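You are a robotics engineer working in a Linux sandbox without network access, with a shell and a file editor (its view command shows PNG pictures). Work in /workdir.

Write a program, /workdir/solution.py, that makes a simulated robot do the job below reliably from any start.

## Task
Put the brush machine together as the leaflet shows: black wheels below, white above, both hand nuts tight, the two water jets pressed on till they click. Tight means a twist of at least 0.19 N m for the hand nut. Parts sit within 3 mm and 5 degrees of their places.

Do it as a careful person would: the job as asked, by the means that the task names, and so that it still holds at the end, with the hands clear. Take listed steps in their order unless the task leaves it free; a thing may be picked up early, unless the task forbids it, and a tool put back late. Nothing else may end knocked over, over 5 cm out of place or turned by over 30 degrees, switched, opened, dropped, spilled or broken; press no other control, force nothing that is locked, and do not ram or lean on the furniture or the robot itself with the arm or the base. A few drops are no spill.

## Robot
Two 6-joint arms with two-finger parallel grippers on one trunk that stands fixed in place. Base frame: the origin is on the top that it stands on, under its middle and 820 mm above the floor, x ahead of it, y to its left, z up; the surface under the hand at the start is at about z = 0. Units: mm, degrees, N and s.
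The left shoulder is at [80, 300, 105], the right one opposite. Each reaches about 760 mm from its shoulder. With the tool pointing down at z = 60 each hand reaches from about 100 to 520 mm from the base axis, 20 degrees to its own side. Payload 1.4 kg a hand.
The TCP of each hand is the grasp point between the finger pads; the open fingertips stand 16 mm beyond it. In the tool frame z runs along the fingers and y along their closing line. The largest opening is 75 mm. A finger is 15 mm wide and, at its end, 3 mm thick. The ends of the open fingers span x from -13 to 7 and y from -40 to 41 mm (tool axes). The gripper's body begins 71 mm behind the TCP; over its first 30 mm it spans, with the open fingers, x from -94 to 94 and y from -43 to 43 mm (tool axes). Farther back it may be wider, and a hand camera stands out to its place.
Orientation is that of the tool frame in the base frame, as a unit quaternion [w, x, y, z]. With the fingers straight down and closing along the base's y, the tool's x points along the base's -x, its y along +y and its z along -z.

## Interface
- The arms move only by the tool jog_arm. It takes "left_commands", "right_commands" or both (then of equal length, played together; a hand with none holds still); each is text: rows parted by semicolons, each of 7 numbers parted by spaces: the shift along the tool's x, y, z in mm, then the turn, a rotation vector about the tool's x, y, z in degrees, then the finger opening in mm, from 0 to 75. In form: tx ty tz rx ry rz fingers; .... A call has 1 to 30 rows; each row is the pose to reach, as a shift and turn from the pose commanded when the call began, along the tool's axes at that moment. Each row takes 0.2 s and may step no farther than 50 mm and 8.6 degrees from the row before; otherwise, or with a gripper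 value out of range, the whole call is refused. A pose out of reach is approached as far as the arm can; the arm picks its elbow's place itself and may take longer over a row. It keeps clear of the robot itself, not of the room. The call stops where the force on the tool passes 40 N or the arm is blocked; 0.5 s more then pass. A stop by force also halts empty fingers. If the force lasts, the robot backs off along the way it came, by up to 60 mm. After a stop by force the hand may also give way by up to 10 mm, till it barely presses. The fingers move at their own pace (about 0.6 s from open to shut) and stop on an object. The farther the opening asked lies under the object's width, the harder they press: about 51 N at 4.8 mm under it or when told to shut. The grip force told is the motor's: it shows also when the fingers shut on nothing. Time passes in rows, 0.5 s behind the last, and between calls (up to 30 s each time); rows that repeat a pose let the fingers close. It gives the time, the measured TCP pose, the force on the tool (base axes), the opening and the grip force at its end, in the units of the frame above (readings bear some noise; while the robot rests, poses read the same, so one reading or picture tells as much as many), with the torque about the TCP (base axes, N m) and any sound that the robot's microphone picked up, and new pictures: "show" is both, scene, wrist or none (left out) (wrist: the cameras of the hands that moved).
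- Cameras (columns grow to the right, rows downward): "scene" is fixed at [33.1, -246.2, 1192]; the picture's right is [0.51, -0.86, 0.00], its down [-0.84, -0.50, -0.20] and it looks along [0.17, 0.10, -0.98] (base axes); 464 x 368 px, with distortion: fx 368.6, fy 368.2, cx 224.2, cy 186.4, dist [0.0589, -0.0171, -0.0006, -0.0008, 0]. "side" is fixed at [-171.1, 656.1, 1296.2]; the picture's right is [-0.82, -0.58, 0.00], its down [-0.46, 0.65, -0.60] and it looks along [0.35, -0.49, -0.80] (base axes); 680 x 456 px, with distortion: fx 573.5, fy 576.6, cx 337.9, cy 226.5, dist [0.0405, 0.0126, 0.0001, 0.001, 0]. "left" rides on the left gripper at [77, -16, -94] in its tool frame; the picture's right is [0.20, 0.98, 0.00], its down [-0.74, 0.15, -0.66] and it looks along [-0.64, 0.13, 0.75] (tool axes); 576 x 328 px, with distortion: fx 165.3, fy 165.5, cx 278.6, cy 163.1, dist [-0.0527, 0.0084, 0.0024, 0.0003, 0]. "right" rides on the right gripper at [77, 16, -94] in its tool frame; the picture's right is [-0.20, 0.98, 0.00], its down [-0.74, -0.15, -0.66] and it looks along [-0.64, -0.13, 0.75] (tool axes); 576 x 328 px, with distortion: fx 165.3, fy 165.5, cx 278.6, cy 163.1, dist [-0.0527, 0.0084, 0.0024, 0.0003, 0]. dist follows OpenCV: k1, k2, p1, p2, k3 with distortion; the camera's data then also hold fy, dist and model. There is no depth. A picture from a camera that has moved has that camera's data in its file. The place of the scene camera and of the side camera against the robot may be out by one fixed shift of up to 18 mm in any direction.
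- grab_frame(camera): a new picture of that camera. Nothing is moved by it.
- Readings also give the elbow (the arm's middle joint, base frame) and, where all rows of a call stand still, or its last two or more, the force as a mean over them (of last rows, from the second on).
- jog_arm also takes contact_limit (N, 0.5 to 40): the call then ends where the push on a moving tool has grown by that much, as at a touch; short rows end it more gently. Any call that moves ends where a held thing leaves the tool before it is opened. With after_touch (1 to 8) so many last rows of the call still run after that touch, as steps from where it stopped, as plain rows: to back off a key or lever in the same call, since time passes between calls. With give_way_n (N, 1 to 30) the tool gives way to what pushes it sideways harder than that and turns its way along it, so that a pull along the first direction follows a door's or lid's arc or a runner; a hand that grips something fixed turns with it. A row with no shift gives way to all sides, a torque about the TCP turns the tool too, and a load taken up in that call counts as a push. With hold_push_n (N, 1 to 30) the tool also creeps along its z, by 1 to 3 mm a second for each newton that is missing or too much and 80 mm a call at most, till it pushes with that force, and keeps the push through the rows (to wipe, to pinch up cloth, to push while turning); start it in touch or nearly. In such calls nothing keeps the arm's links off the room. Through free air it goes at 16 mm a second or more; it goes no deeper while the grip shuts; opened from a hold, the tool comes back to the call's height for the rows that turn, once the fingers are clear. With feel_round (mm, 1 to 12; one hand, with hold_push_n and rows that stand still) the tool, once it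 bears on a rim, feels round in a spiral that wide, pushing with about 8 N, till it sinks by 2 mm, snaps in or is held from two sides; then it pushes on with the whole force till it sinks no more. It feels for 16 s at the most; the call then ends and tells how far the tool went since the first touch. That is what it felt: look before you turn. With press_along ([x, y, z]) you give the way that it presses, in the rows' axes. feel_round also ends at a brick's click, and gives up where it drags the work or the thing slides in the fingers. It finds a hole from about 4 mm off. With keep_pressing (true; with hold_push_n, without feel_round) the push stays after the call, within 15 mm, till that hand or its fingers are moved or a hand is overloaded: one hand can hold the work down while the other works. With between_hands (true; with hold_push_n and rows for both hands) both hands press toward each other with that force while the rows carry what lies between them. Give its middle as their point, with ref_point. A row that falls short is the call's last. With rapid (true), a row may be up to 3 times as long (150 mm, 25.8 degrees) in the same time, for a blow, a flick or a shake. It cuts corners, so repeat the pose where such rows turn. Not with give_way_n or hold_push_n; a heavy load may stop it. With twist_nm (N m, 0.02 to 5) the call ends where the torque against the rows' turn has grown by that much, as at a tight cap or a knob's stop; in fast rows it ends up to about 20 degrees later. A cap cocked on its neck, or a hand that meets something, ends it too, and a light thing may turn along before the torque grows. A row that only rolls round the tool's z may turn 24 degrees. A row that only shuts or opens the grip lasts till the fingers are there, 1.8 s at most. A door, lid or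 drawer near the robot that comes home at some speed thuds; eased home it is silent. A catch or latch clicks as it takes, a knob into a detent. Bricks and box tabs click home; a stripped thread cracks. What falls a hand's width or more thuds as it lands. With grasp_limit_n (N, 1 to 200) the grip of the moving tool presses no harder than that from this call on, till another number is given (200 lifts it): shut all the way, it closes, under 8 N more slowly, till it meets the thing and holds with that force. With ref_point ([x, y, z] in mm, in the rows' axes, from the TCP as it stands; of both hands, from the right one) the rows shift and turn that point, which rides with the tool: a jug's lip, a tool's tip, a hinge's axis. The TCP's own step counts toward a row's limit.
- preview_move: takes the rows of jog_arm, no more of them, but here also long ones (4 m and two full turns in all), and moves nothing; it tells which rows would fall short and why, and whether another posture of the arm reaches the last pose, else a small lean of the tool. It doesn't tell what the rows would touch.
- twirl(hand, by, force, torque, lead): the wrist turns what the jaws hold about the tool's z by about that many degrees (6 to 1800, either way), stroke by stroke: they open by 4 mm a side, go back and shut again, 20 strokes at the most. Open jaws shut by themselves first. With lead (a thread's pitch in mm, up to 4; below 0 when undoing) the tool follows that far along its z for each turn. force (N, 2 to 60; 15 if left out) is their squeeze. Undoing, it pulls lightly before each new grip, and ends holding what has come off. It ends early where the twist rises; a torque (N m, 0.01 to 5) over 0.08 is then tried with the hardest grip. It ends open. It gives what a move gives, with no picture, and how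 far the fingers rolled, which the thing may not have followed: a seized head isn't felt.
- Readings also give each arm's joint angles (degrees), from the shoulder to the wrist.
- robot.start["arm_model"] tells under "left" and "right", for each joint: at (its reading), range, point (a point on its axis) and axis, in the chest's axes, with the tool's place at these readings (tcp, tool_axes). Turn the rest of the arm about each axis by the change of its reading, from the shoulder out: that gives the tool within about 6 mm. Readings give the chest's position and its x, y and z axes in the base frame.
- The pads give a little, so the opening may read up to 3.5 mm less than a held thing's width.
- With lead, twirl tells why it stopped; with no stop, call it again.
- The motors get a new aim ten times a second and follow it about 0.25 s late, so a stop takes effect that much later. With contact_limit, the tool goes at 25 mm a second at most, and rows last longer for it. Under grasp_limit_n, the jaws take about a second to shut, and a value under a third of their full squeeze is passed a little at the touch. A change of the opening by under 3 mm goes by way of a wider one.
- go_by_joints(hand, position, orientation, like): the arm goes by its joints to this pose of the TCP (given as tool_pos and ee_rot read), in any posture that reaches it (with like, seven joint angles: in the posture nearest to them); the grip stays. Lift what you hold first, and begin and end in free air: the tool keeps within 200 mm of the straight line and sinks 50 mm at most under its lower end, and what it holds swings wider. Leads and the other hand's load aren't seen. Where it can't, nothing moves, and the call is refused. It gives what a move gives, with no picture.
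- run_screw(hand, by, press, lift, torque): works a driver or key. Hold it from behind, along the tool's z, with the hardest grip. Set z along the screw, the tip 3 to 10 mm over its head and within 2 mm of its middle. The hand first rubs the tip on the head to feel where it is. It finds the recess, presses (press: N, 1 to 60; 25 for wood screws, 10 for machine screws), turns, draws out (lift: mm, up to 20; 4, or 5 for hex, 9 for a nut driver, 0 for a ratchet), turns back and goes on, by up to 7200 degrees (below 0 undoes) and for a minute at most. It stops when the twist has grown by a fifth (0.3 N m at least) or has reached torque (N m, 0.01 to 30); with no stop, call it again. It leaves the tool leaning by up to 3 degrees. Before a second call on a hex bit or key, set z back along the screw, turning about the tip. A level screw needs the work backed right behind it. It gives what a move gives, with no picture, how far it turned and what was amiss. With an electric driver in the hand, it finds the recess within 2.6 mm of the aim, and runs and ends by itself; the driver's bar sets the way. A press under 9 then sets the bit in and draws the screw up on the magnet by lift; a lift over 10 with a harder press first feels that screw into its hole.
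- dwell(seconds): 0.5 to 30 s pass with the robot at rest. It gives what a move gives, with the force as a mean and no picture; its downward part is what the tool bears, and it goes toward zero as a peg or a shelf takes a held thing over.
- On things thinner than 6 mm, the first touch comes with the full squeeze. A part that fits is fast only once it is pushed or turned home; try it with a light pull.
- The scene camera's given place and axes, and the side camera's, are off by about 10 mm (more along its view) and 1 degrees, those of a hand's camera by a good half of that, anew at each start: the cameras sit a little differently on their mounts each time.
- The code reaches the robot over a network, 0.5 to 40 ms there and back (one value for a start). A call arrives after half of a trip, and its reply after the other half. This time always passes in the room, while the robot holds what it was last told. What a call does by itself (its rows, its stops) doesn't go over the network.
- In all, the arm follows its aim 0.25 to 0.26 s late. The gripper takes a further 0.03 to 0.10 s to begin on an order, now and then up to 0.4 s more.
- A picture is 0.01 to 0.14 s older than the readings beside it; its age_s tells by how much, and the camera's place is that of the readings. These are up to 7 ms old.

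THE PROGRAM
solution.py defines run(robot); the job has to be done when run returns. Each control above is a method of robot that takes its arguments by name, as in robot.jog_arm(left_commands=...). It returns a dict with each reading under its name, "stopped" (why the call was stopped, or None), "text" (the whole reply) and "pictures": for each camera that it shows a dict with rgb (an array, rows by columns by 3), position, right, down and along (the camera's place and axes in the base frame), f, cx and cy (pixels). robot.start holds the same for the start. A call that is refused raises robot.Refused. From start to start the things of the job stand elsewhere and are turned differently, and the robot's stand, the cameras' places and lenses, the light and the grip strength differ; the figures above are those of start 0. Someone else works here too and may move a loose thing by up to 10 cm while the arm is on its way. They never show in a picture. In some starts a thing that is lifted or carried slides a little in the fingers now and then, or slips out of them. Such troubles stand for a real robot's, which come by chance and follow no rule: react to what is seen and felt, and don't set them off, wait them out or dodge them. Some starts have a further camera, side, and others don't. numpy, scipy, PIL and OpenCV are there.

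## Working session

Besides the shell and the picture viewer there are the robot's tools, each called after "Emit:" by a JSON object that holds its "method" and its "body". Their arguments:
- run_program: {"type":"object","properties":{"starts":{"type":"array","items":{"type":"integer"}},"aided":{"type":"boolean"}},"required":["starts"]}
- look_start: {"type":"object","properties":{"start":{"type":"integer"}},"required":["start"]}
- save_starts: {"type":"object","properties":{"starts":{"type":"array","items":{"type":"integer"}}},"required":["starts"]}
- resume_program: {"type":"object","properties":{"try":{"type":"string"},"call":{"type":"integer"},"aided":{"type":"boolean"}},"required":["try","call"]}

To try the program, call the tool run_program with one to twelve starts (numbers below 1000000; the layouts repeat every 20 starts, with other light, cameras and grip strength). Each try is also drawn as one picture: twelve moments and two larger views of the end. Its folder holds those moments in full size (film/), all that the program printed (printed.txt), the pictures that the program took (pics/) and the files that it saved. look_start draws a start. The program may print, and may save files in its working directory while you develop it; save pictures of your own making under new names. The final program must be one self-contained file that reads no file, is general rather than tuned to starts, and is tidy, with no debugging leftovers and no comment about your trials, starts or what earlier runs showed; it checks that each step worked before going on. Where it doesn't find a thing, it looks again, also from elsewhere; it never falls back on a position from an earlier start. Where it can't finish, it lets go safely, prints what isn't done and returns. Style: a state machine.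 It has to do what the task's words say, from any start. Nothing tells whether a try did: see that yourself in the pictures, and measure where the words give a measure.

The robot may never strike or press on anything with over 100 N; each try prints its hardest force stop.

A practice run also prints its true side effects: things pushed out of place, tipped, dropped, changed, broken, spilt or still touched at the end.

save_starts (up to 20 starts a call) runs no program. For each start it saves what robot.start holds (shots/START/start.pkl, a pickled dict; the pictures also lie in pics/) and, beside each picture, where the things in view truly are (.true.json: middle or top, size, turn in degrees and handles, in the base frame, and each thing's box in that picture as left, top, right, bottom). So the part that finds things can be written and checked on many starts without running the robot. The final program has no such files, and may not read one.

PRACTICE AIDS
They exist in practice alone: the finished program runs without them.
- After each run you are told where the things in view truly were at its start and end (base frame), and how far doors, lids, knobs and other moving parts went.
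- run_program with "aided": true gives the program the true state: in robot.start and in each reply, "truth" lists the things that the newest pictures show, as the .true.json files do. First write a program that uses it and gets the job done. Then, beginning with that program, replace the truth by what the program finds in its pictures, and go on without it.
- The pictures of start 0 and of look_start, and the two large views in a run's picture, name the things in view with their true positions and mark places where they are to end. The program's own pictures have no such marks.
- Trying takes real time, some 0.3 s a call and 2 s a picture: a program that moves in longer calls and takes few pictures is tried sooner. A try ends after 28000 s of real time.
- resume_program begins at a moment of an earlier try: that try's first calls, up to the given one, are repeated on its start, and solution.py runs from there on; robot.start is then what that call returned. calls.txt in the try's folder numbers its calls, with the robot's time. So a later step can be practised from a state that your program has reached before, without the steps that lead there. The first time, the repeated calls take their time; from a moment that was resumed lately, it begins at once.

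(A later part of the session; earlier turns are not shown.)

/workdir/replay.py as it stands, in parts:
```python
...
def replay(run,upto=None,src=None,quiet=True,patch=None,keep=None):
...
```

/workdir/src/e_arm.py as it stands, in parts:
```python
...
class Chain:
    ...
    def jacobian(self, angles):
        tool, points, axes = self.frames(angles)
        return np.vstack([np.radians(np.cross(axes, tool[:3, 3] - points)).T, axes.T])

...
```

```bash
cd /workdir; f(){ awk '/> slot_in/{p=1} p' runs/016_start$1/trace.txt | grep -E "lower to|TROUBLE| IN |MOVED" | sed 's/ w5\.[0-9]//; s/{.push.: 2}/P/; s/lower to//; s/  */ /g' | cut -c1-130; }; echo == 122; f 122; echo == 125; f 125 | head -48
```

```text
== 122
84 176 44.0 h 47.4 off [-0.4 -1. 47.4 -0.1 -8. 0.2] F[-6.8 0.5 -5.8] T[ 420. -168. 184.] y90.0 t8
85 177 44.0 h 47.2 off [-1.5 4.7 47.5 0.9 -7.8 0.4] F[-0.5 1.4 1. ] T[ 419. -171. 185.] y91.0 t9
86 179 36.0 h 41.1 off [ 0.4 3.6 41.1 0.9 -7.4 0.2] F[-8.4 -2.1 -5.6] T[ 421. -168. 178.] y90.0 t7
87 181 29.1 h 37.0 off [-0. 1.6 37. 0.7 -7. 0.2] F[-1.1 0.3 2.4] T[ 422. -168. 175.] y90.0 t7
88 182 29.1 P h 34.7 off [-0.3 1.7 34.7 -0.1 -7. 0.3] F[-0.1 0.6 4.9] T[ 422. -167. 173.] y90.0 t7
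89 183 34.7 h 35.8 off [ 0.5 1.8 35.8 0.1 -7. 0.2] F[-7.9 0.4 -8.1] T[ 422. -167. 173.] y90.0 t7
93 190 33.0 h 32.4 off [-1. 1.2 32.4 -0.2 -6.3 0.2] F[ 1.3 1.6 -0.3] T[ 422. -167. 172.] y90.0 t6
94 192 20.4 h 32.5 off [ 0.5 1.5 32.5 0. -5.9 0.2] F[-8. 1.4 -3.2] T[ 423. -168. 171.] y90.0 t6
95 193 20.4 P h 30.8 off [ 0. 0.9 30.8 -0.2 -5.5 0.1] F[-5.4 1.5 2.9] T[ 423. -168. 170.] y90.0 t5
96 194 30.8 h 30.1 off [-0.5 1.4 30.1 0.1 -6. 0.2] F[8.6 0.4 5. ] T[ 423. -168. 170.] y90.0 t6
100 201 30.7 h 31.1 off [ 2.5 1.4 31.1 -0.1 -6.8 0. ] F[-5.1 1.7 -6.6] T[ 423. -167. 169.] y90.0 t5
101 203 19.1 h 27.8 off [ 2.7 1.4 27.8 0.2 -5.2 0.2] F[-7.3 1. -4.4] T[ 425. -168. 166.] y90.0 t4
102 204 19.1 P h 25.9 off [ 1.9 1.4 25.9 0.1 -5.1 0.2] F[2.3 0.3 6. ] T[ 425. -168. 164.] y90.0 t4
103 205 25.9 h 25.2 off [ 2. 1.1 25.2 0.3 -5.8 0. ] F[ 9.9 -0.2 4.6] T[ 425. -168. 164.] y90.0 t4
107 212 25.9 h 25.6 off [ 2.8 0.3 25.6 0.1 -6.3 -0.2] F[6.6 1.8 1. ] T[ 425. -168. 164.] y90.0 t4
108 214 13.6 h 25.2 off [ 3.9 1.4 25.2 0.1 -5.5 0. ] F[-7.9 1.3 -3.4] T[ 425. -168. 163.] y90.0 t3
109 216 13.6 P h 23.5 off [ 3.2 0.6 23.5 0. -5.2 -0. ] F[-1.3 1.5 4.8] T[ 425. -168. 162.] y90.0 t3
110 216 23.5 h 26.0 off [ 3.6 0.7 26. 0.1 -5.2 0.1] F[-6.9 -0.3 -6. ] T[ 425. -168. 164.] y90.0 t3
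114 224 13.5 h 17.0 off [ 3.2 0.5 17. 0.2 -4.4 -0. ] F[-8.6 0.6 -6.4] T[ 426. -168. 156.] y90.0 t2
115 225 5.0 h 9.2 off [ 2.9 -0.2 9.2 0. -2.9 0. ] F[-7.8 0.5 -6.1] T[ 427. -167. 148.] y90.0 t1
116 226 5.0 P h 5.5 off [ 1.9 -0.1 5.5 -0.1 -2.4 0. ] F[1.7 0.9 3.6] T[ 427. -167. 145.] y90.0 t1
117 228 -1.0 h 4.7 off [ 2.2 0.9 4.7 -0.1 -2. 0.3] F[-7. 0.2 -5.9] T[ 427. -168. 143.] y90.0 t1
118 229 -1.0 P h 0.4 off [ 0.9 0.3 0.4 -0.3 -1.3 0.2] F[1.6 0.5 3.5] T[ 428. -168. 140.] y90.0 t0
120 229 IN (0, 0) troubles 0
121 231 13.3 (0,) h 11.0 off [ 0.5 1.2 11. 0.3 -3. -0. ] F[ 7.7 -0.2 1.9] T[ 427. -168. 150.] y90.0 t2
122 232 23.0 (0,) h 19.0 off [ 1.5 0.9 19. 0.4 -3.5 0.1] F[ 0.8 0.5 -5.1] T[ 426. -168. 157.] y90.0 t2
123 234 31.0 (0,) h 20.1 off [ 1. 0. 20.1 0.4 -4.6 -0.2] F[10.1 -0.5 0.7] T[ 426. -168. 159.] y90.0 t3
124 236 31.0 (-4,) h 20.4 off [ 0.9 0.3 20.4 0.5 -4.6 -0.2] F[11.1 -1. -2.9] T[ 426. -168. 159.] y90.0 t3
125 237 31.0 (-8,) h 25.9 off [ 1.3 -1. 25.9 1. -5.4 -0.3] F[ 6.7 -4. -7.5] T[ 425. -169. 162.] y90.0 t4
126 239 37.9 (0,) h 26.5 off [ 2.3 -1.7 26.5 0.5 -5.5 -0.4] F[ -0.9 -2.5 -10.1] T[ 425. -168. 162.] y90.0 t4
127 240 37.9 (-4,) h 28.4 off [ 1.9 -2.6 28.4 0.3 -5.6 -0.4] F[ 1.3 -3. -12. ] T[ 425. -169. 163.] y90.0 t4
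128 242 37.9 (-8,) h 30.4 off [ 1.4 -2.8 30.4 0.7 -5.8 -0.4] F[ 6.2 -4.2 -9. ] T[ 425. -169. 165.] y90.0 t5
129 244 42.4 (0,) h 30.4 off [ 2.1 -3.7 30.4 0.1 -5.9 -0.5] F[ 0.8 -2.6 -9.4] T[ 425. -169. 165.] y90.0 t5
130 245 42.4 (-4,) h 31.3 off [ 2.1 -3.6 31.3 0.2 -6. -0.5] F[ 1.1 -3.4 -11.6] T[ 425. -169. 165.] y90.0 t5
131 247 42.4 (-8,) h 34.0 off [ 1.6 -4. 34. 0.6 -6.1 -0.6] F[ 2.3 -5.7 -12.4] T[ 425. -169. 167.] y90.0 t5
132 249 46.0 (0,) h 33.9 off [ 2.4 -4.9 33.9 -0.1 -6.3 -0.6] F[ 1.8 -3.3 -9. ] T[ 425. -169. 167.] y90.0 t5
133 251 46.0 (-4,) h 34.7 off [ 2.1 -5. 34.7 -0.1 -6.3 -0.6] F[ 0.5 -3.7 -13.7] T[ 425. -169. 167.] y90.0 t5
134 252 46.0 (-8,) h 35.3 off [ 0.9 -4.7 35.3 0.1 -6.2 -0.5] F[ 1.5 -4.3 -16.3] T[ 424. -169. 167.] y90.0 t5
135 254 35.3 h 33.9 off [ 2.4 -5.3 33.9 -0.4 -6.4 -0.6] F[ 9.6 -1.8 4.2] T[ 425. -169. 167.] y90.0 t5
141 270 TROUBLE The brush machine is together.
== 125
88 183 44.0 h 48.4 off [-1.3 -1.2 48.4 -0.3 -6.1 0. ] F[-6. 0.2 -5.1] T[ 420. -165. 187.] y91.0 t6
89 184 44.0 h 45.0 off [-2. 2. 45.2 0.1 -5.4 0.5] F[-1.6 1.9 -1. ] T[ 420. -170. 184.] y92.0 t6
90 186 36.0 h 45.3 off [-0.1 6.6 45.3 2.7 -5.6 -0.2] F[-1.5 -2.7 1.8] T[ 422. -164. 184.] y91.0 t6
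91 188 33.3 h 44.9 off [-0.2 7.4 44.9 2.8 -5.5 -0.4] F[ 2.3 -2.3 6.6] T[ 422. -162. 184.] y90.0 t6
92 190 33.3 P h 44.6 off [ 0.4 6.6 44.6 2.5 -5.6 -0.4] F[ 3. -2.1 7.9] T[ 422. -162. 184.] y90.0 t6
93 191 44.6 h 49.6 off [ 0.5 2.5 49.6 0.9 -6.1 0.3] F[-8.3 -0.5 -6.5] T[ 422. -165. 188.] y91.0 t6
97 198 49.2 h 49.7 off [-0.5 2.2 49.7 0.7 -7.9 0.2] F[ 0.1 -1. -1.2] T[ 420. -165. 188.] y91.0 t8
98 200 37.7 h 48.9 off [ 0.5 1.5 48.9 0.9 -6.3 -0.2] F[-8. 0.2 -3.7] T[ 422. -165. 187.] y91.0 t6
99 202 37.7 P h 48.4 off [-0.2 2.2 48.4 0.8 -6.3 -0. ] F[-2. -2.7 5.6] T[ 422. -165. 187.] y91.0 t6
100 203 48.4 h 49.0 off [-0. 3.3 49. 0.9 -7.5 0. ] F[ 6.8 -0.5 3.2] T[ 421. -164. 187.] y91.0 t7
104 210 48.5 h 49.0 off [ 0.5 1.8 49. 0.8 -7.9 -0.2] F[ 0.5 0.4 -1.7] T[ 421. -164. 187.] y91.0 t8
105 212 37.0 h 48.8 off [ 0.3 2.1 48.8 0.9 -6.2 -0.1] F[-7.3 0. -2.9] T[ 421. -165. 187.] y91.0 t6
106 214 37.0 P h 47.8 off [-0.5 3.2 47.8 1. -6.1 0.1] F[ 0. -0.8 7.5] T[ 422. -164. 187.] y91.0 t6
107 215 47.8 h 48.7 off [-0.4 3.7 48.7 1. -7.5 -0. ] F[6.9 0.6 4.3] T[ 421. -164. 187.] y91.0 t7
111 222 48.2 h 48.8 off [-0. 3.9 48.8 1. -7.7 -0.2] F[1.2 1.1 0.3] T[ 421. -164. 187.] y91.0 t7
112 224 36.8 h 48.7 off [ 0.4 3.5 48.7 1.1 -6.5 -0.1] F[-8.5 0.5 -2.6] T[ 421. -164. 187.] y91.0 t6
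113 226 36.8 P h 47.0 off [-0.6 4.6 47. 1.3 -5.7 -0.1] F[ 1.9 -1.6 9. ] T[ 422. -163. 186.] y91.0 t6
114 227 47.0 h 48.1 off [-0.9 5.1 48.2 1.3 -7.2 0. ] F[ 6.8 -0.3 4.8] T[ 420. -163. 186.] y91.0 t7
118 234 48.0 h 50.8 off [-0.6 -0.1 50.8 0.1 -7.9 0. ] F[-6.6 0.9 -6.3] T[ 419. -166. 189.] y91.0 t8
119 236 38.8 h 44.4 off [ 0.8 -0.4 44.4 0.1 -5.9 -0.6] F[-7.8 0. -4.8] T[ 422. -167. 183.] y90.0 t6
120 237 38.8 P h 38.2 off [ 0.4 -0.8 38.2 -0.3 -5. -0.5] F[1.3 0.4 1.8] T[ 424. -167. 177.] y90.0 t5
121 239 26.2 h 30.3 off [ 1.4 -1.7 30.3 -0.1 -3.4 -0.7] F[-8.1 0.5 -5.1] T[ 425. -168. 169.] y90.0 t3
122 240 26.2 P h 26.0 off [ 0.5 -0.9 26. -0.2 -2.7 -0.5] F[ 0.5 -1.9 2. ] T[ 426. -167. 165.] y90.0 t3
123 241 14.0 h 15.0 off [ 1. -1.5 15. -0.2 -1.2 -0.5] F[-1.5 0.2 -1.2] T[ 427. -167. 154.] y90.0 t1
124 243 3.0 h 5.2 off [ 0.4 0. 5.2 -0.2 -0.2 -0.4] F[-1.2 0.7 0.4] T[ 428. -166. 144.] y90.0 t0
125 244 -1.0 h 1.9 off [ 0.6 -0.7 1.9 -0.1 -0.1 -0.5] F[3.3 1.9 2.1] T[ 428. -166. 141.] y90.0 t0
127 244 IN (0, 0) troubles 0
128 246 13.3 (0,) h 7.2 off [ 0.4 -0. 7.2 -0.2 -0.4 -0.2] F[-0.7 -0.1 -5.5] T[ 428. -167. 146.] y90.0 t0
129 248 19.2 (0,) h 14.9 off [ 0.2 -0.4 14.9 0. -1.7 -0.5] F[6.9 0.5 1. ] T[ 427. -167. 154.] y90.0 t1
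130 250 26.9 (0,) h 20.6 off [ 0.8 -0.5 20.6 0.1 -2. -0.4] F[-0.3 -0.1 -5.8] T[ 427. -168. 159.] y90.0 t2
131 251 32.6 (0,) h 28.5 off [ 0.2 -0.6 28.5 -0.1 -3.9 -0.6] F[ 8.6 -0.6 2.4] T[ 425. -167. 167.] y90.0 t4
132 253 40.5 (0,) h 34.9 off [ 0.7 -0.9 34.9 -0.1 -4.3 -0.4] F[-1. 0. -6.2] T[ 424. -168. 173.] y90.0 t4
133 255 46.9 (0,) h 41.1 off [ 0.6 -1.3 41.1 -0.3 -5. -0.3] F[-0.8 0.2 -4.5] T[ 424. -167. 179.] y90.0 t5
134 257 53.1 (0,) h 50.3 off [ 1.2 0.4 50.3 0.2 -7.6 -0.1] F[6.7 0.4 2.7] T[ 422. -166. 188.] y90.0 t7
135 258 62.3 (0,) h 58.8 off [ 0.2 -0.7 58.8 0.1 -8.2 -0.3] F[-1. -1.7 -4.5] T[ 420. -167. 197.] y90.0 t8
136 259 65.0 (0,) h 64.6 off [-0.8 -1. 64.6 0.1 -8.3 -0.2] F[-6.6 -1.2 -6.3] T[ 419. -168. 203.] y91.0 t8
154 291 44.0 h 55.5 off [ 1.9 0.3 55.6 -0. -7.6 0.2] F[-8.7 -0.5 -3.6] T[ 422. -163. 194.] y91.0 t8
155 292 44.0 h 55.0 off [ 2.3 1.3 55.1 0.1 -7.6 0.1] F[-0.7 2.3 4.4] T[ 423. -170. 194.] y91.0 t8
156 295 36.0 h 47.2 off [ 3.1 1.2 47.2 0.4 -7.1 0.3] F[-4.2 -0.4 3. ] T[ 424. -167. 188.] y91.0 t7
157 297 35.2 h 47.1 off [ 3.1 -0.5 47.1 0.4 -7.1 0.2] F[-0.5 -0.6 5.3] T[ 424. -167. 188.] y91.0 t7
158 298 35.2 P h 46.6 off [ 2.7 -0.5 46.6 0.1 -7.1 0.3] F[0.5 0.3 6.7] T[ 424. -166. 187.] y91.0 t7
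159 300 46.6 h 47.9 off [ 0.1 -1.2 47.9 -0.1 -6.1 -0.1] F[-7.1 -1.1 -6.3] T[ 422. -167. 188.] y91.0 t6
163 307 44.7 h 44.8 off [ 1.1 -8.6 44.8 -2.1 -6.1 -0.3] F[6.2 0.9 4.4] T[ 424. -171. 184.] y90.0 t6
164 308 32.8 h 44.5 off [ 0.8 -7.8 44.5 -2. -6.3 -0.3] F[ 2.9 2.3 12.7] T[ 423. -171. 184.] y90.0 t7
165 310 32.8 P h 44.4 off [ 1.2 -8.2 44.3 -2.1 -6.4 -0.2] F[ 2.7 1.3 11.7] T[ 423. -171. 184.] y90.0 t7
166 311 44.4 h 46.7 off [ 1.8 -5.6 46.7 -1.3 -6.5 -0.1] F[-7.1 -1. -5.1] T[ 423. -168. 186.] y91.0 t6
170 319 42.4 h 44.7 off [ 3.6 -16. 44.6 -3. -6.5 -1.1] F[5.9 0.1 5.6] T[ 426. -177. 183.] y89.0 t7
171 320 32.7 h 44.7 off [ 2.9 -14.8 44.7 -3.2 -5.6 -0.9] F[-6.7 -1.3 -1.9] T[ 426. -177. 183.] y90.0 t6
```

```bash
cd /workdir; for s in 113 122 125 74; do echo == $s; grep -n -A14 "plan splgua" runs/016_start$s/trace.txt | grep -E "plan|splgua|MOVED" | sed 's/macbas\[.*//' | cut -c1-170; done; grep -E "look l" runs/016_start113/trace.txt | sed -n '8,22p' | cut -c1-170
```

```text
== 113
67:54 92   plan splgua right direct True at [ 510.2 -467.8   11.9] head 90 pitch 36 q [ -15.   48.   49.   75.  122. -106.]
70-59 108   look r macbas:0.02 whiwhe:0.50 cladis:0.70 cladis:1.00 hannut:0.13 hannut:0.03 whiwhe:0.80 splgua:0.72 | splgua[-3.  -1.9 -0.7] y-1.0 t1.6/0 
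71-62 112   look r macbas:0.08 whiwhe:0.76 cladis:0.70 cladis:1.00 hannut:0.20 hannut:0.12 whiwhe:0.74 splgua:0.82 | 
76-73 153   retrace MOVED splgua
77-73 153   look l macbas:0.89 splpan:0.90 hannut:0.86 splgua:0.92 | 
78-74 153   look l macbas:0.88 splpan:0.92 hannut:0.86 splgua:0.94 | 
== 122
68:54 93   plan splgua right direct True at [ 514.5 -473.3   12. ] head 90 pitch 36 q [ -14.   59.   27.   90.  125. -104.]
71-59 111   look r macbas:1.00 whiwhe:0.82 cladis:1.00 cladis:0.13 hannut:1.00 hannut:0.90 whiwhe:0.84 splgua:0.92 | splgua[-2.8 -7.7 -0.4] y-0.5 
72-62 114   look r macbas:1.00 whiwhe:0.76 cladis:1.00 cladis:0.16 hannut:1.00 hannut:0.96 whiwhe:0.88 splgua:0.79 | 
77-73 156   look l macbas:0.87 splpan:0.79 hannut:1.00 splgua:0.30 | 
78-74 156   retrace MOVED splgua
79-74 156   look l macbas:0.88 splpan:0.83 hannut:1.00 splgua:0.86 | 
== 125
68:54 92   plan splgua right direct True at [ 515.1 -471.6   12. ] head 90 pitch 36 q [ -13.   53.   39.   83.  126. -109.]
71-59 110   look r macbas:0.41 whiwhe:0.83 cladis:1.00 hannut:1.00 hannut:0.95 whiwhe:0.89 splgua:0.90 | splgua[-3.4 -5.1 -0.5] y-0.4 
72-62 112   look r macbas:0.31 solbru:0.94 whiwhe:0.85 cladis:1.00 hannut:0.95 hannut:0.96 whiwhe:0.86 splgua:0.83 | 
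77-73 154   look l macbas:0.88 splpan:0.91 cladis:0.13 hannut:1.00 splgua:0.85 | 
78-74 154   look l macbas:0.87 splpan:0.95 cladis:0.22 hannut:1.00 splgua:0.84 | 
82-78 163   look l macbas:0.86 splpan:0.91 cladis:0.23 hannut:1.00 splgua:0.95 | 
== 74
70:54 92   plan splgua right direct True at [ 514.9 -471.2   12. ] head 90 pitch 36 q [ -14.   48.   49.   74.  125. -107.]
73-59 110   look r macbas:0.96 whiwhe:0.74 cladis:1.00 hannut:1.00 hannut:0.81 whiwhe:0.82 cladis:1.00 splgua:0.53 | splgua[-4.1 -5.5 -0.5] y-0.2 
74-62 112   look r macbas:0.91 whiwhe:0.84 cladis:1.00 hannut:1.00 hannut:0.89 whiwhe:0.80 cladis:1.00 splgua:0.90 | 
79-73 153   look l macbas:0.86 splpan:0.54 hannut:0.86 splgua:0.85 | 
80-74 153   look l macbas:0.87 splpan:0.55 hannut:0.86 splgua:0.85 | 
84-78 162   look l macbas:0.87 splpan:0.56 hannut:0.86 splgua:0.83 | 
47 74   look l splpan:0.94 | 
73 153   look l macbas:0.89 splpan:0.90 hannut:0.86 splgua:0.92 | macbas[-3.4 -0.6 -0.8] y-0.2
74 153   look l macbas:0.88 splpan:0.92 hannut:0.86 splgua:0.94 | macbas[-3.4 -0.6 -0.8] y-0.2
78 162   look l macbas:0.88 splpan:0.94 hannut:0.86 splgua:0.89 | macbas[-3.3 -0.7 -0.9] y-0.2
82 170   look l macbas:0.90 splpan:0.96 hannut:0.86 splgua:0.84 | macbas[-3.4 -0.7 -0.9] y-0.2
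86 179   look l macbas:0.91 splpan:0.97 hannut:0.86 splgua:0.86 | macbas[-3.4 -0.7 -0.9] y-0.2
94 190   look l macbas:0.90 splpan:1.00 hannut:0.86 splgua:0.93 | macbas[-3.4 -1.7 -0.9] y-0.2
102 198   look l macbas:0.89 splpan:0.88 hannut:0.86 splgua:0.86 | macbas[-3.5 -1.9 -0.9] y-0.2
103 198   look l macbas:0.90 splpan:0.95 hannut:0.86 splgua:0.88 | macbas[-3.5 -2.  -0.9] y-0.2
107 206   look l macbas:0.89 splpan:0.87 hannut:0.86 splgua:0.89 | macbas[-3.5 -2.  -0.9] y-0.2
111 215   look l macbas:0.89 splpan:0.82 hannut:0.86 splgua:0.89 | macbas[-3.4 -2.  -0.9] y-0.3
115 223   look l macbas:0.90 splpan:0.87 hannut:0.86 splgua:0.88 | macbas[-3.4 -2.  -0.9] y-0.3
123 234   look l macbas:0.89 splpan:0.82 hannut:0.86 splgua:0.93 | macbas[-3.4 -2.  -0.9] y-0.3
130 246   look l macbas:0.90 splpan:0.83 hannut:1.00 splgua:0.89 | macbas[-3.4 -2.  -0.9] y-0.3
137 258   look l macbas:0.90 splpan:0.77 hannut:1.00 splgua:0.91 | macbas[-3.4 -2.  -0.9] y-0.3
```

```bash
cd /workdir; export OMP_NUM_THREADS=1; cat > g7.py <<'E'
import sys,numpy as np
from replay import replay
np.set_printoptions(precision=1,suppress=True,linewidth=200,sign=' ')
run,upto=sys.argv[1],int(sys.argv[2]); lo=[tuple(map(int,r.split('-'))) for r in sys.argv[3].split(',')]
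def patch(G):
    A=G['Arm']; f=A.follow
    def follow(a,path,*x,**k):
        q0=a.angles.copy(); f(a,path,*x,**k); n=len(G['REC'].log)
        if a.side=='right' and any(l<=n<=h for l,h in lo):
            print(n,'want',path[-1]-q0,'miss',a.angles-path[-1],'q-aim',a.angles-a.aim,'dz/dq',a.chain.jacobian(a.angles)[2].round()[1:4],'q4 %.0f'%a.angles[3],'S' if k.get('sway') else k.get('push') or '','droop',a.droop if k.get('sway') else '',file=sys.stderr)
    A.follow=follow
G=replay(run,upto,patch=patch,keep=[]); print(G['J'].bench.right.chain.limits.T)
E
timeout 280 python3 g7.py 016_start125 160 80-92,118-125,148-158 2>&1 | sed 's/  */ /g' & timeout 280 python3 g7.py 016_start122 120 78-118 > tmp/g7b.txt 2>&1; wait; sed 's/  */ /g' tmp/g7b.txt
```

```text
80 want [-0.2 0.2 -0.6 0.4 -0. -0.4] miss [-0. -0.1 -0. 0.4 -0.1 -0. ] q-aim [ 0. 0.5 0.5 0.6 0.5 0. ] dz/dq [-6. -5. -1.] q4 83 S droop [ 0.1 0.4 0.3 -0. -0.1 0.1]
81 want [ 0. 0.1 0. -0.4 0.1 0. ] miss [ 0.1 -0.1 -0.1 -0.1 -0.1 0.2] q-aim [ 0.1 0.5 0.4 0.4 0.5 0.3] dz/dq [-6. -5. -1.] q4 82 S droop [ 0. 0.3 0.3 0.2 -0.2 0.1]
84 want [-0.1 0.4 -0.4 0.3 0.1 -0.3] miss [ 0. -0.3 0.3 0.1 0. -0. ] q-aim [ 0.1 0.2 0.7 0.6 0.5 0.1] dz/dq [-6. -5. -1.] q4 83 S droop [ 0.1 0.3 0.3 0.2 -0.2 0.2]
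85 want [-0. 0.3 -0.3 -0.1 -0. 0.1] miss [-0.1 -0.2 0.1 -0.2 -0.1 -0.1] q-aim [ 0. 0.2 0.7 0.3 0.4 0.1] dz/dq [-6. -5. -1.] q4 83 S droop [ 0.1 0.1 0.4 0.3 -0.2 0.2]
88 want [-0.4 3.1 -0.3 0.6 -0.7 -0.3] miss [ 0. -0.5 -0.4 0.5 0.3 -0.1] q-aim [ 0.5 -0.9 1.2 -0.1 1.5 0.7] dz/dq [-6. -5. -1.] q4 84 droop 
89 want [-1.2 0.4 0.4 0.4 -0.6 -1.4] miss [ 0.1 0.1 -0.5 0.7 -0.3 -0.3] q-aim [ 0.6 -0.3 -0.7 0. 0.9 0.4] dz/dq [-6. -5. -1.] q4 85 droop 
90 want [ 1.8 0.7 0.4 -1.5 3.5 2.3] miss [-0.4 -0.7 -0.4 -0.1 -2.6 0.3] q-aim [-0.8 -1.1 -0.7 1.3 -2.8 -0.3] dz/dq [-7. -5. -1.] q4 83 droop 
91 want [ 0.6 0.8 0.9 -0.5 2.6 -0. ] miss [-0.3 -0.8 -0.7 -0. -2.5 0.5] q-aim [-0.7 -1.2 -1. 1.3 -2.7 0.7] dz/dq [-7. -5. -1.] q4 83 droop 
92 want [ 0.3 0.8 0.7 -0. 2.5 -0.5] miss [-0.3 -0.8 -0.7 0. -2.3 0.4] q-aim [-0.7 -1.8 -1.4 -0. -3.9 1.2] dz/dq [-7. -5. -1.] q4 83 2 droop 
118 want [-0.2 0.2 -0.4 0.4 0.4 -0.2] miss [-0.2 0.1 -0.8 0.7 -0.1 -0.2] q-aim [ 0.3 -0.3 0.8 0.1 -0.4 0.6] dz/dq [-6. -5. -1.] q4 83 droop 
119 want [-0.2 2.9 -1.6 1.4 -0.5 -0. ] miss [-0.1 -0.5 -0.5 0.1 0. 0.5] q-aim [ 0.4 -0.9 1. -0.6 1.2 0.8] dz/dq [-7. -5. -1.] q4 84 droop 
120 want [ 0.1 0.5 0.5 -0.1 -0. -0.5] miss [ 0.1 0.3 -0.3 -0. 0.4 0.5] q-aim [-0.3 -0.7 -1. 0.5 -0.6 1.3] dz/dq [-7. -5. -1.] q4 84 2 droop 
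121 want [-0.4 2.1 -0.5 0.8 -0.9 -0.7] miss [-0.2 -0.3 -0.5 0. 0.2 0.5] q-aim [ 0.3 -0.7 1.1 -0.7 1.3 1.3] dz/dq [-7. -5. -1.] q4 85 droop 
122 want [ 0.2 0.3 0.5 -0.1 -0.2 -0.5] miss [ 0.1 0.2 -0.2 -0. 0.2 0.4] q-aim [-0.3 -0.8 -0.9 0.3 -0.1 1.2] dz/dq [-7. -5. -0.] q4 85 2 droop 
123 want [-0.3 1.5 0.4 -0. -0.6 -0.6] miss [-0.2 0. -0.3 -0.1 0.2 0.4] q-aim [ 0.3 -0.4 -0.5 0.5 1.4 1.2] dz/dq [-7. -5. -0.] q4 85 droop 
124 want [ 0.1 1. 1.2 -0.7 -0.5 -0.5] miss [ 0.1 -0.1 -0.3 -0. 0.2 0.5] q-aim [ 0. -0.5 -0.6 1.2 1.4 1.3] dz/dq [-7. -5. -0.] q4 84 droop 
125 want [-0.1 -0.1 1.5 -1. -0.2 -0.5] miss [-0.1 -0.1 -0.6 0.2 0.2 0.4] q-aim [ 0.4 0.4 -0.8 1.4 1.3 1.2] dz/dq [-7. -5. -0.] q4 83 droop 
150 want [ 0.1 0.3 -0.6 0. 0.1 0. ] miss [ 0. -0.2 -0.1 0.3 -0.1 -0.1] q-aim [ 0.1 0.4 0.4 0.7 0.4 0.1] dz/dq [-6. -5. -1.] q4 83 S droop [ 0.1 0.4 0.3 0.2 -0.2 0.2]
151 want [-0. 0.2 0.1 -0.3 0.1 0.1] miss [ 0. -0.3 -0. -0. -0.1 0. ] q-aim [ 0.1 0.3 0.4 0.6 0.4 0.2] dz/dq [-6. -5. -1.] q4 83 S droop [ 0.1 0.3 0.2 0.3 -0.3 0.1]
154 want [-0.4 3. -0.2 0.4 -0.6 -0.2] miss [ 0.1 -1.1 -0.8 0.2 0.4 -0.2] q-aim [ 0.7 -1.4 0.5 -0.3 1.5 0.6] dz/dq [-7. -5. -1.] q4 84 droop 
155 want [-1.3 1.1 0.9 0.8 -0.6 -1.3] miss [ 0.2 -1.1 -0.7 -0.1 0.3 0.1] q-aim [ 0.7 -1.4 -1.1 -0.7 1.4 0.9] dz/dq [-6. -5. -1.] q4 84 droop 
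156 want [ 1.8 2. 0.6 -0.6 3. 1.8] miss [ 0.1 -1.2 -0.5 -0.3 -0. -0.1] q-aim [-0.2 -1.4 -1. 1.2 -0.3 -0.7] dz/dq [-7. -5. -1.] q4 83 droop 
157 want [ 0.1 1.2 0.6 0. 0.1 0.4] miss [-0.1 -1.3 -0.6 -0. -0. -0.3] q-aim [-0.1 -1.5 -1.1 0.2 0.1 -0.9] dz/dq [-7. -5. -1.] q4 83 droop 
158 want [ 0.1 1.3 0.6 0. 0. 0.3] miss [ 0.1 -1.3 -0.5 0. 0.4 -0.3] q-aim [ 0. -2.1 -1.4 -0. -0.8 -0.8] dz/dq [-7. -5. -1.] q4 83 2 droop 
[[-148. -88. 2. -88. 2. -118.]
 [ 173. 118. 175. 88. 178. 118.]]
80 want [-0.1 0. 0.1 0.2 0.1 -0.2] miss [ 0.1 -0.2 0.2 -0.1 -0.2 0.1] q-aim [ 0.1 0.5 0.8 0.3 0.6 0.1] dz/dq [-6. -5. -1.] q4 82 S droop [-0. 0.4 0.4 0.1 0. 0.1]
81 want [-0.1 0.2 -0.2 0.1 0.2 -0.1] miss [-0.1 -0.1 -0.3 0.2 -0.1 -0.1] q-aim [-0.1 0.5 0.4 0.5 0.6 0. ] dz/dq [-6. -5. -1.] q4 82 S droop [ 0. 0.3 0.5 0.1 -0.1 0.1]
84 want [-0.3 3.3 -0.6 1.2 -0.5 -0.4] miss [-0.2 -0.3 -0.2 0.4 0.1 -0.4] q-aim [ 0.3 -0.5 1.2 -0.2 1.4 0.4] dz/dq [-6. -5. -1.] q4 84 droop 
85 want [-1. 0.3 0.2 0.5 -0.4 -1.1] miss [ 0.1 -0.3 -0.1 0.1 -0.9 -0.1] q-aim [ 0.5 -0.5 -0.4 -0.5 0.4 0.6] dz/dq [-6. -5. -1.] q4 84 droop 
86 want [ 1.9 1.3 -0.3 -0.6 4.2 2.1] miss [ 0.2 -0.5 -0.1 -0.3 -0.7 0.1] q-aim [-0.3 -0.6 1.3 1.1 -0.8 -0.5] dz/dq [-7. -5. -1.] q4 83 droop 
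87 want [-0. 1. 0.9 -0.5 0.6 0.1] miss [-0.1 -0.8 -0.4 0.2 -0.6 -0.1] q-aim [-0. -1. -0.8 1.5 -0.6 -0.5] dz/dq [-7. -5. -1.] q4 83 droop 
88 want [ 0.1 0.8 0.4 -0.2 0.6 0.1] miss [ 0.4 -0.8 -0.1 -0.2 0.4 0.2] q-aim [ 0.1 -1.5 -0.9 0.8 -1.2 -0.2] dz/dq [-7. -5. -1.] q4 83 2 droop 
89 want [-0.3 0.4 -0.6 0.7 -0.3 -0.1] miss [ 0. -0.2 0.2 -0.3 -0.1 -0.1] q-aim [ 0.5 -0.3 1.6 -0.9 1.2 0.7] dz/dq [-7. -5. -1.] q4 83 droop 
92 want [-0.1 0.4 -0.6 0.7 0. -0.1] miss [ 0.2 0.3 -0. -0. 0.5 0.2] q-aim [ 0.2 -0.6 -0.2 -0.8 -2. 0.1] dz/dq [-7. -5. -1.] q4 84 4 droop 
93 want [-0.2 -0.2 0.3 -0.2 -0.5 -0.2] miss [ 0.1 0.1 -0.1 0. 0.1 -0. ] q-aim [ 0.5 1.2 -0.5 1.4 1.4 0.7] dz/dq [-7. -5. -1.] q4 84 droop 
94 want [-0.4 2.7 -1.3 1.2 -0.7 -0.2] miss [ 0.2 -1.7 -0.1 -0.1 0.3 0.1] q-aim [ 0.6 -1.8 1.3 -0.8 1.7 0.8] dz/dq [-7. -5. -1.] q4 85 droop 
95 want [-0.2 1.6 0.1 0.1 -0.4 -0. ] miss [ 0.2 -1.4 -0.2 -0. 0.5 0.2] q-aim [ 0.6 -2.1 -0.7 -0.5 0.3 0.4] dz/dq [-7. -5. -1.] q4 85 2 droop 
96 want [ 0. -1.2 1.8 -1.4 -0. 0. ] miss [ 0.1 0.2 -0.2 0.2 -0.2 -0.1] q-aim [-0. 1.4 -0.6 1.5 0.5 -0.1] dz/dq [-7. -5. -1.] q4 83 droop 
99 want [-0.2 -0.2 0.5 -0.1 -0. -0.2] miss [ 0.3 -0.1 0.2 -0.8 0.7 0.4] q-aim [-0. -1.1 -0.8 -1.3 -2.8 -0.3] dz/dq [-7. -5. -1.] q4 83 5.5 droop 
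100 want [-0.3 0.1 -0.1 0.7 -0.7 -0.4] miss [ 0.1 -0.1 0.1 -0.7 0.3 0.2] q-aim [ 0.5 0. 1.5 -1.3 1.6 0.9] dz/dq [-7. -5. -1.] q4 83 droop 
101 want [-0.3 2.7 -1.6 1.9 -0.8 -0.3] miss [-0. -0.6 -0.8 0.1 0. -0.1] q-aim [ 0.4 -0.8 0.6 -0.6 1.4 0.7] dz/dq [-7. -5. -1.] q4 85 droop 
102 want [ 0. 0.6 0.9 -0.2 -0. 0.1] miss [ 0.1 -0.8 -0.3 -0.3 0.1 0.1] q-aim [ 0.1 -1.5 -1.1 0.7 -0.5 -0.4] dz/dq [-7. -5. -1.] q4 84 2 droop 
103 want [ 0.1 -1.5 2.3 -1.4 0.3 0.1] miss [ 0. 0.4 -0.4 -0.1 -0.3 0. ] q-aim [-0.2 1.6 -0.8 1.2 -0.3 -0.2] dz/dq [-7. -5. -1.] q4 83 droop 
106 want [-0.2 -0.5 0.8 0.1 0. -0.3] miss [ 0.1 0.1 -0.2 -0.7 0.3 0.4] q-aim [ 0.1 -0.7 -0.3 -1.4 -2.2 0.3] dz/dq [-7. -5. -1.] q4 82 4 droop 
107 want [-0.1 -0.2 0.1 0.7 -0.3 -0.4] miss [-0.1 -0.1 0.2 -0.8 -0. 0.2] q-aim [ 0.1 1.1 -0.1 -1.4 1.3 0.9] dz/dq [-7. -5. -1.] q4 82 droop 
108 want [-0.2 2.6 -1.3 1.8 -0.5 -0.3] miss [ 0.1 -1.1 -0.7 -0.3 0.3 0.2] q-aim [ 0.5 -1.3 0.7 -0.9 1.6 0.9] dz/dq [-7. -5. -1.] q4 83 droop 
109 want [-0.1 1.1 0.7 0.2 -0.3 -0.1] miss [ 0. -1. -0.6 -0.2 0.3 0.1] q-aim [ 0.2 -1.7 -1.3 -1.2 0.1 0.6] dz/dq [-7. -5. -1.] q4 83 2 droop 
110 want [ 0. 0.6 -1. 1.5 -0.2 -0. ] miss [ 0.1 -0.3 -0. -0.6 0.1 -0. ] q-aim [-0. -0.4 1.4 -1.3 1.4 0.1] dz/dq [-7. -5. -1.] q4 84 droop 
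113 want [-0. -1.8 2.7 -1.5 0.1 -0. ] miss [ 0.4 0.9 1.2 -2.2 1.3 0.8] q-aim [-0. -0.2 -0.5 -2.4 -3.2 0.2] dz/dq [-7. -5. -1.] q4 80 7 droop 
114 want [-0.6 1.6 -2.3 3.1 -1.8 -0.9] miss [-0.2 -0.3 -0.2 -0.4 -0.1 -0.1] q-aim [ 0.3 -0.4 1.2 -1.1 1.3 0.7] dz/dq [-7. -5. -0.] q4 83 droop 
115 want [ 0. 2. -0.5 1. -0.2 -0. ] miss [ 0. -0.4 -0.3 -0.2 0.1 -0.1] q-aim [-0.1 -0.5 1.1 -0.9 1.4 0.1] dz/dq [-7. -5. -0.] q4 84 droop 
116 want [-0. 0.4 0.3 0.2 -0.1 0.1] miss [ 0. -0.2 0.2 -0.5 0.3 0.1] q-aim [ 0. -0.9 -0.6 -1.4 -0.1 -0.2] dz/dq [-7. -5. -0.] q4 83 2 droop 
117 want [-0.1 1.5 -0.8 1. -0.5 -0.2] miss [ 0.1 -0.7 -0.2 -0.1 0.3 -0.2] q-aim [ 0.5 -0.8 1.2 -0.9 1.6 0.6] dz/dq [-7. -5. -0.] q4 84 droop 
118 want [-0.1 0.7 0.3 0.1 -0.3 0.2] miss [ 0.1 -0.2 -0.1 -0.1 0.4 0.1] q-aim [ 0.2 -0.9 -0.9 -0.8 0.2 -0.6] dz/dq [-7. -5. -0.] q4 84 2 droop 
[[-148. -88. 2. -88. 2. -118.]
 [ 173. 118. 175. 88. 178. 118.]]
```

```bash
cd /workdir; ls; ls runs | tail -20; cat build.sh; wc -l src/*; diff -r old/src_015 src
```

```text
ae.py
armerr.py
armerr2.py
ba0.py
ba_dims.py
bin.py
body.py
body2.py
build.sh
calls.py
colours.py
d1.py
dev.py
devlayer.py
dim1.py
dim2.py
dim3.py
dump_looks.py
e10.py
e11.py
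e5.py
e6.py
e7.py
e8.py
e9.py
ed.py
exp1.py
exp2.py
exp3.py
exp4.py
exp5.py
exp6.py
fake.py
fit_fingers.py
fr1.py
fr2.py
fr3.py
fr4.py
fr5.py
fr6.py
full.py
g1.py
g2.py
g3.py
g4.py
g5.py
g6.py
g7.py
held1.py
held2.py
held3.py
held_data.py
held_lib.py
init_cams.py
jets.py
jp.py
jr.py
kin.py
mc.py
models.py
moves.py
mt.py
off.py
offl.py
old
pan0.py
pan1.py
pan2.py
pan3.py
pan4.py
pd.py
pics
post1.py
reach.py
reach2.py
replay.py
rt.py
runs
sb.py
sc.py
shots
show_cams.py
sl2.py
slides.py
snap.py
solution.py
sr.py
src
start0
stiff.py
sup.py
sup2.py
t.sh
t1.py
t_vis.py
tmp
tools.py
tr.sh
tub.py
tub2.py
tw.py
014_start0
014_start11
014_start13
014_start15
014_start3
015_start111
015_start113
015_start120
015_start121
015_start122
015_start124
015_start125
015_start129
015_start134
016_start113
016_start121
016_start122
016_start125
016_start15
016_start74
#!/bin/bash
cd /workdir
if [ -n "$1" ]; then cat src/*.py devlayer.py $1 > solution.py; else cat src/*.py > solution.py; fi
python3 -c "import ast;ast.parse(open('/workdir/solution.py').read())"
   123 src/a_head.py
   344 src/b_vision.py
   148 src/c_shapes.py
    86 src/d_belief.py
   290 src/e_arm.py
   314 src/f_world.py
   144 src/g_plan.py
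   272 src/h_hand.py
   313 src/i_job.py
  2034 total
diff -r old/src_015/h_hand.py src/h_hand.py
145a146,156
>     def slot_in(self, seat, mouth):
>         """Dip the guard's free end into its slot, slide it up to the slot's end, and only then lower the held end."""
>         onward = -np.sign(inverse(self.arm.held.pose)[1, 3])
> 
>         def canted(along, dip):
>             return seat @ pose((0, onward * along, 0), (-onward * dip, 0, 0))
> 
>         self.line_up(canted(-5, 3), mouth + 12)
>         for along, dip, depth in ((-5, 3, 6), (3, 3, 6), (1.5, 0, 14)):
>             self.lower(canted(along, dip), mouth - depth)
> 
diff -r old/src_015/i_job.py src/i_job.py
17,20d16
< # The guard's free end swings farther onto its post once it catches there. So the guard is aimed
< # some mm toward its held end and turned by some degrees, differently at each attempt.
< GUARD_AIMS = ((1, 0), (2, 0), (1, 0.4), (1, -0.4), (0, 0))
< 
30a27
>     SLOT_IN = auto()      # get both ends of the guard into their posts
208,210d204
<         if step.kind is GUARD:
<             along, turn = GUARD_AIMS[self.troubles % len(GUARD_AIMS)]
<             self.seat = self.seat @ upright((0, along * np.sign(grasp[1, 3]), 0), turn)
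220a215,216
>         if step.kind is GUARD:
>             return State.SLOT_IN
221a218,221
>         return State.LOWER
> 
>     def slot_in(self):
>         self.hand.slot_in(self.seat, self.step.mouth)
```

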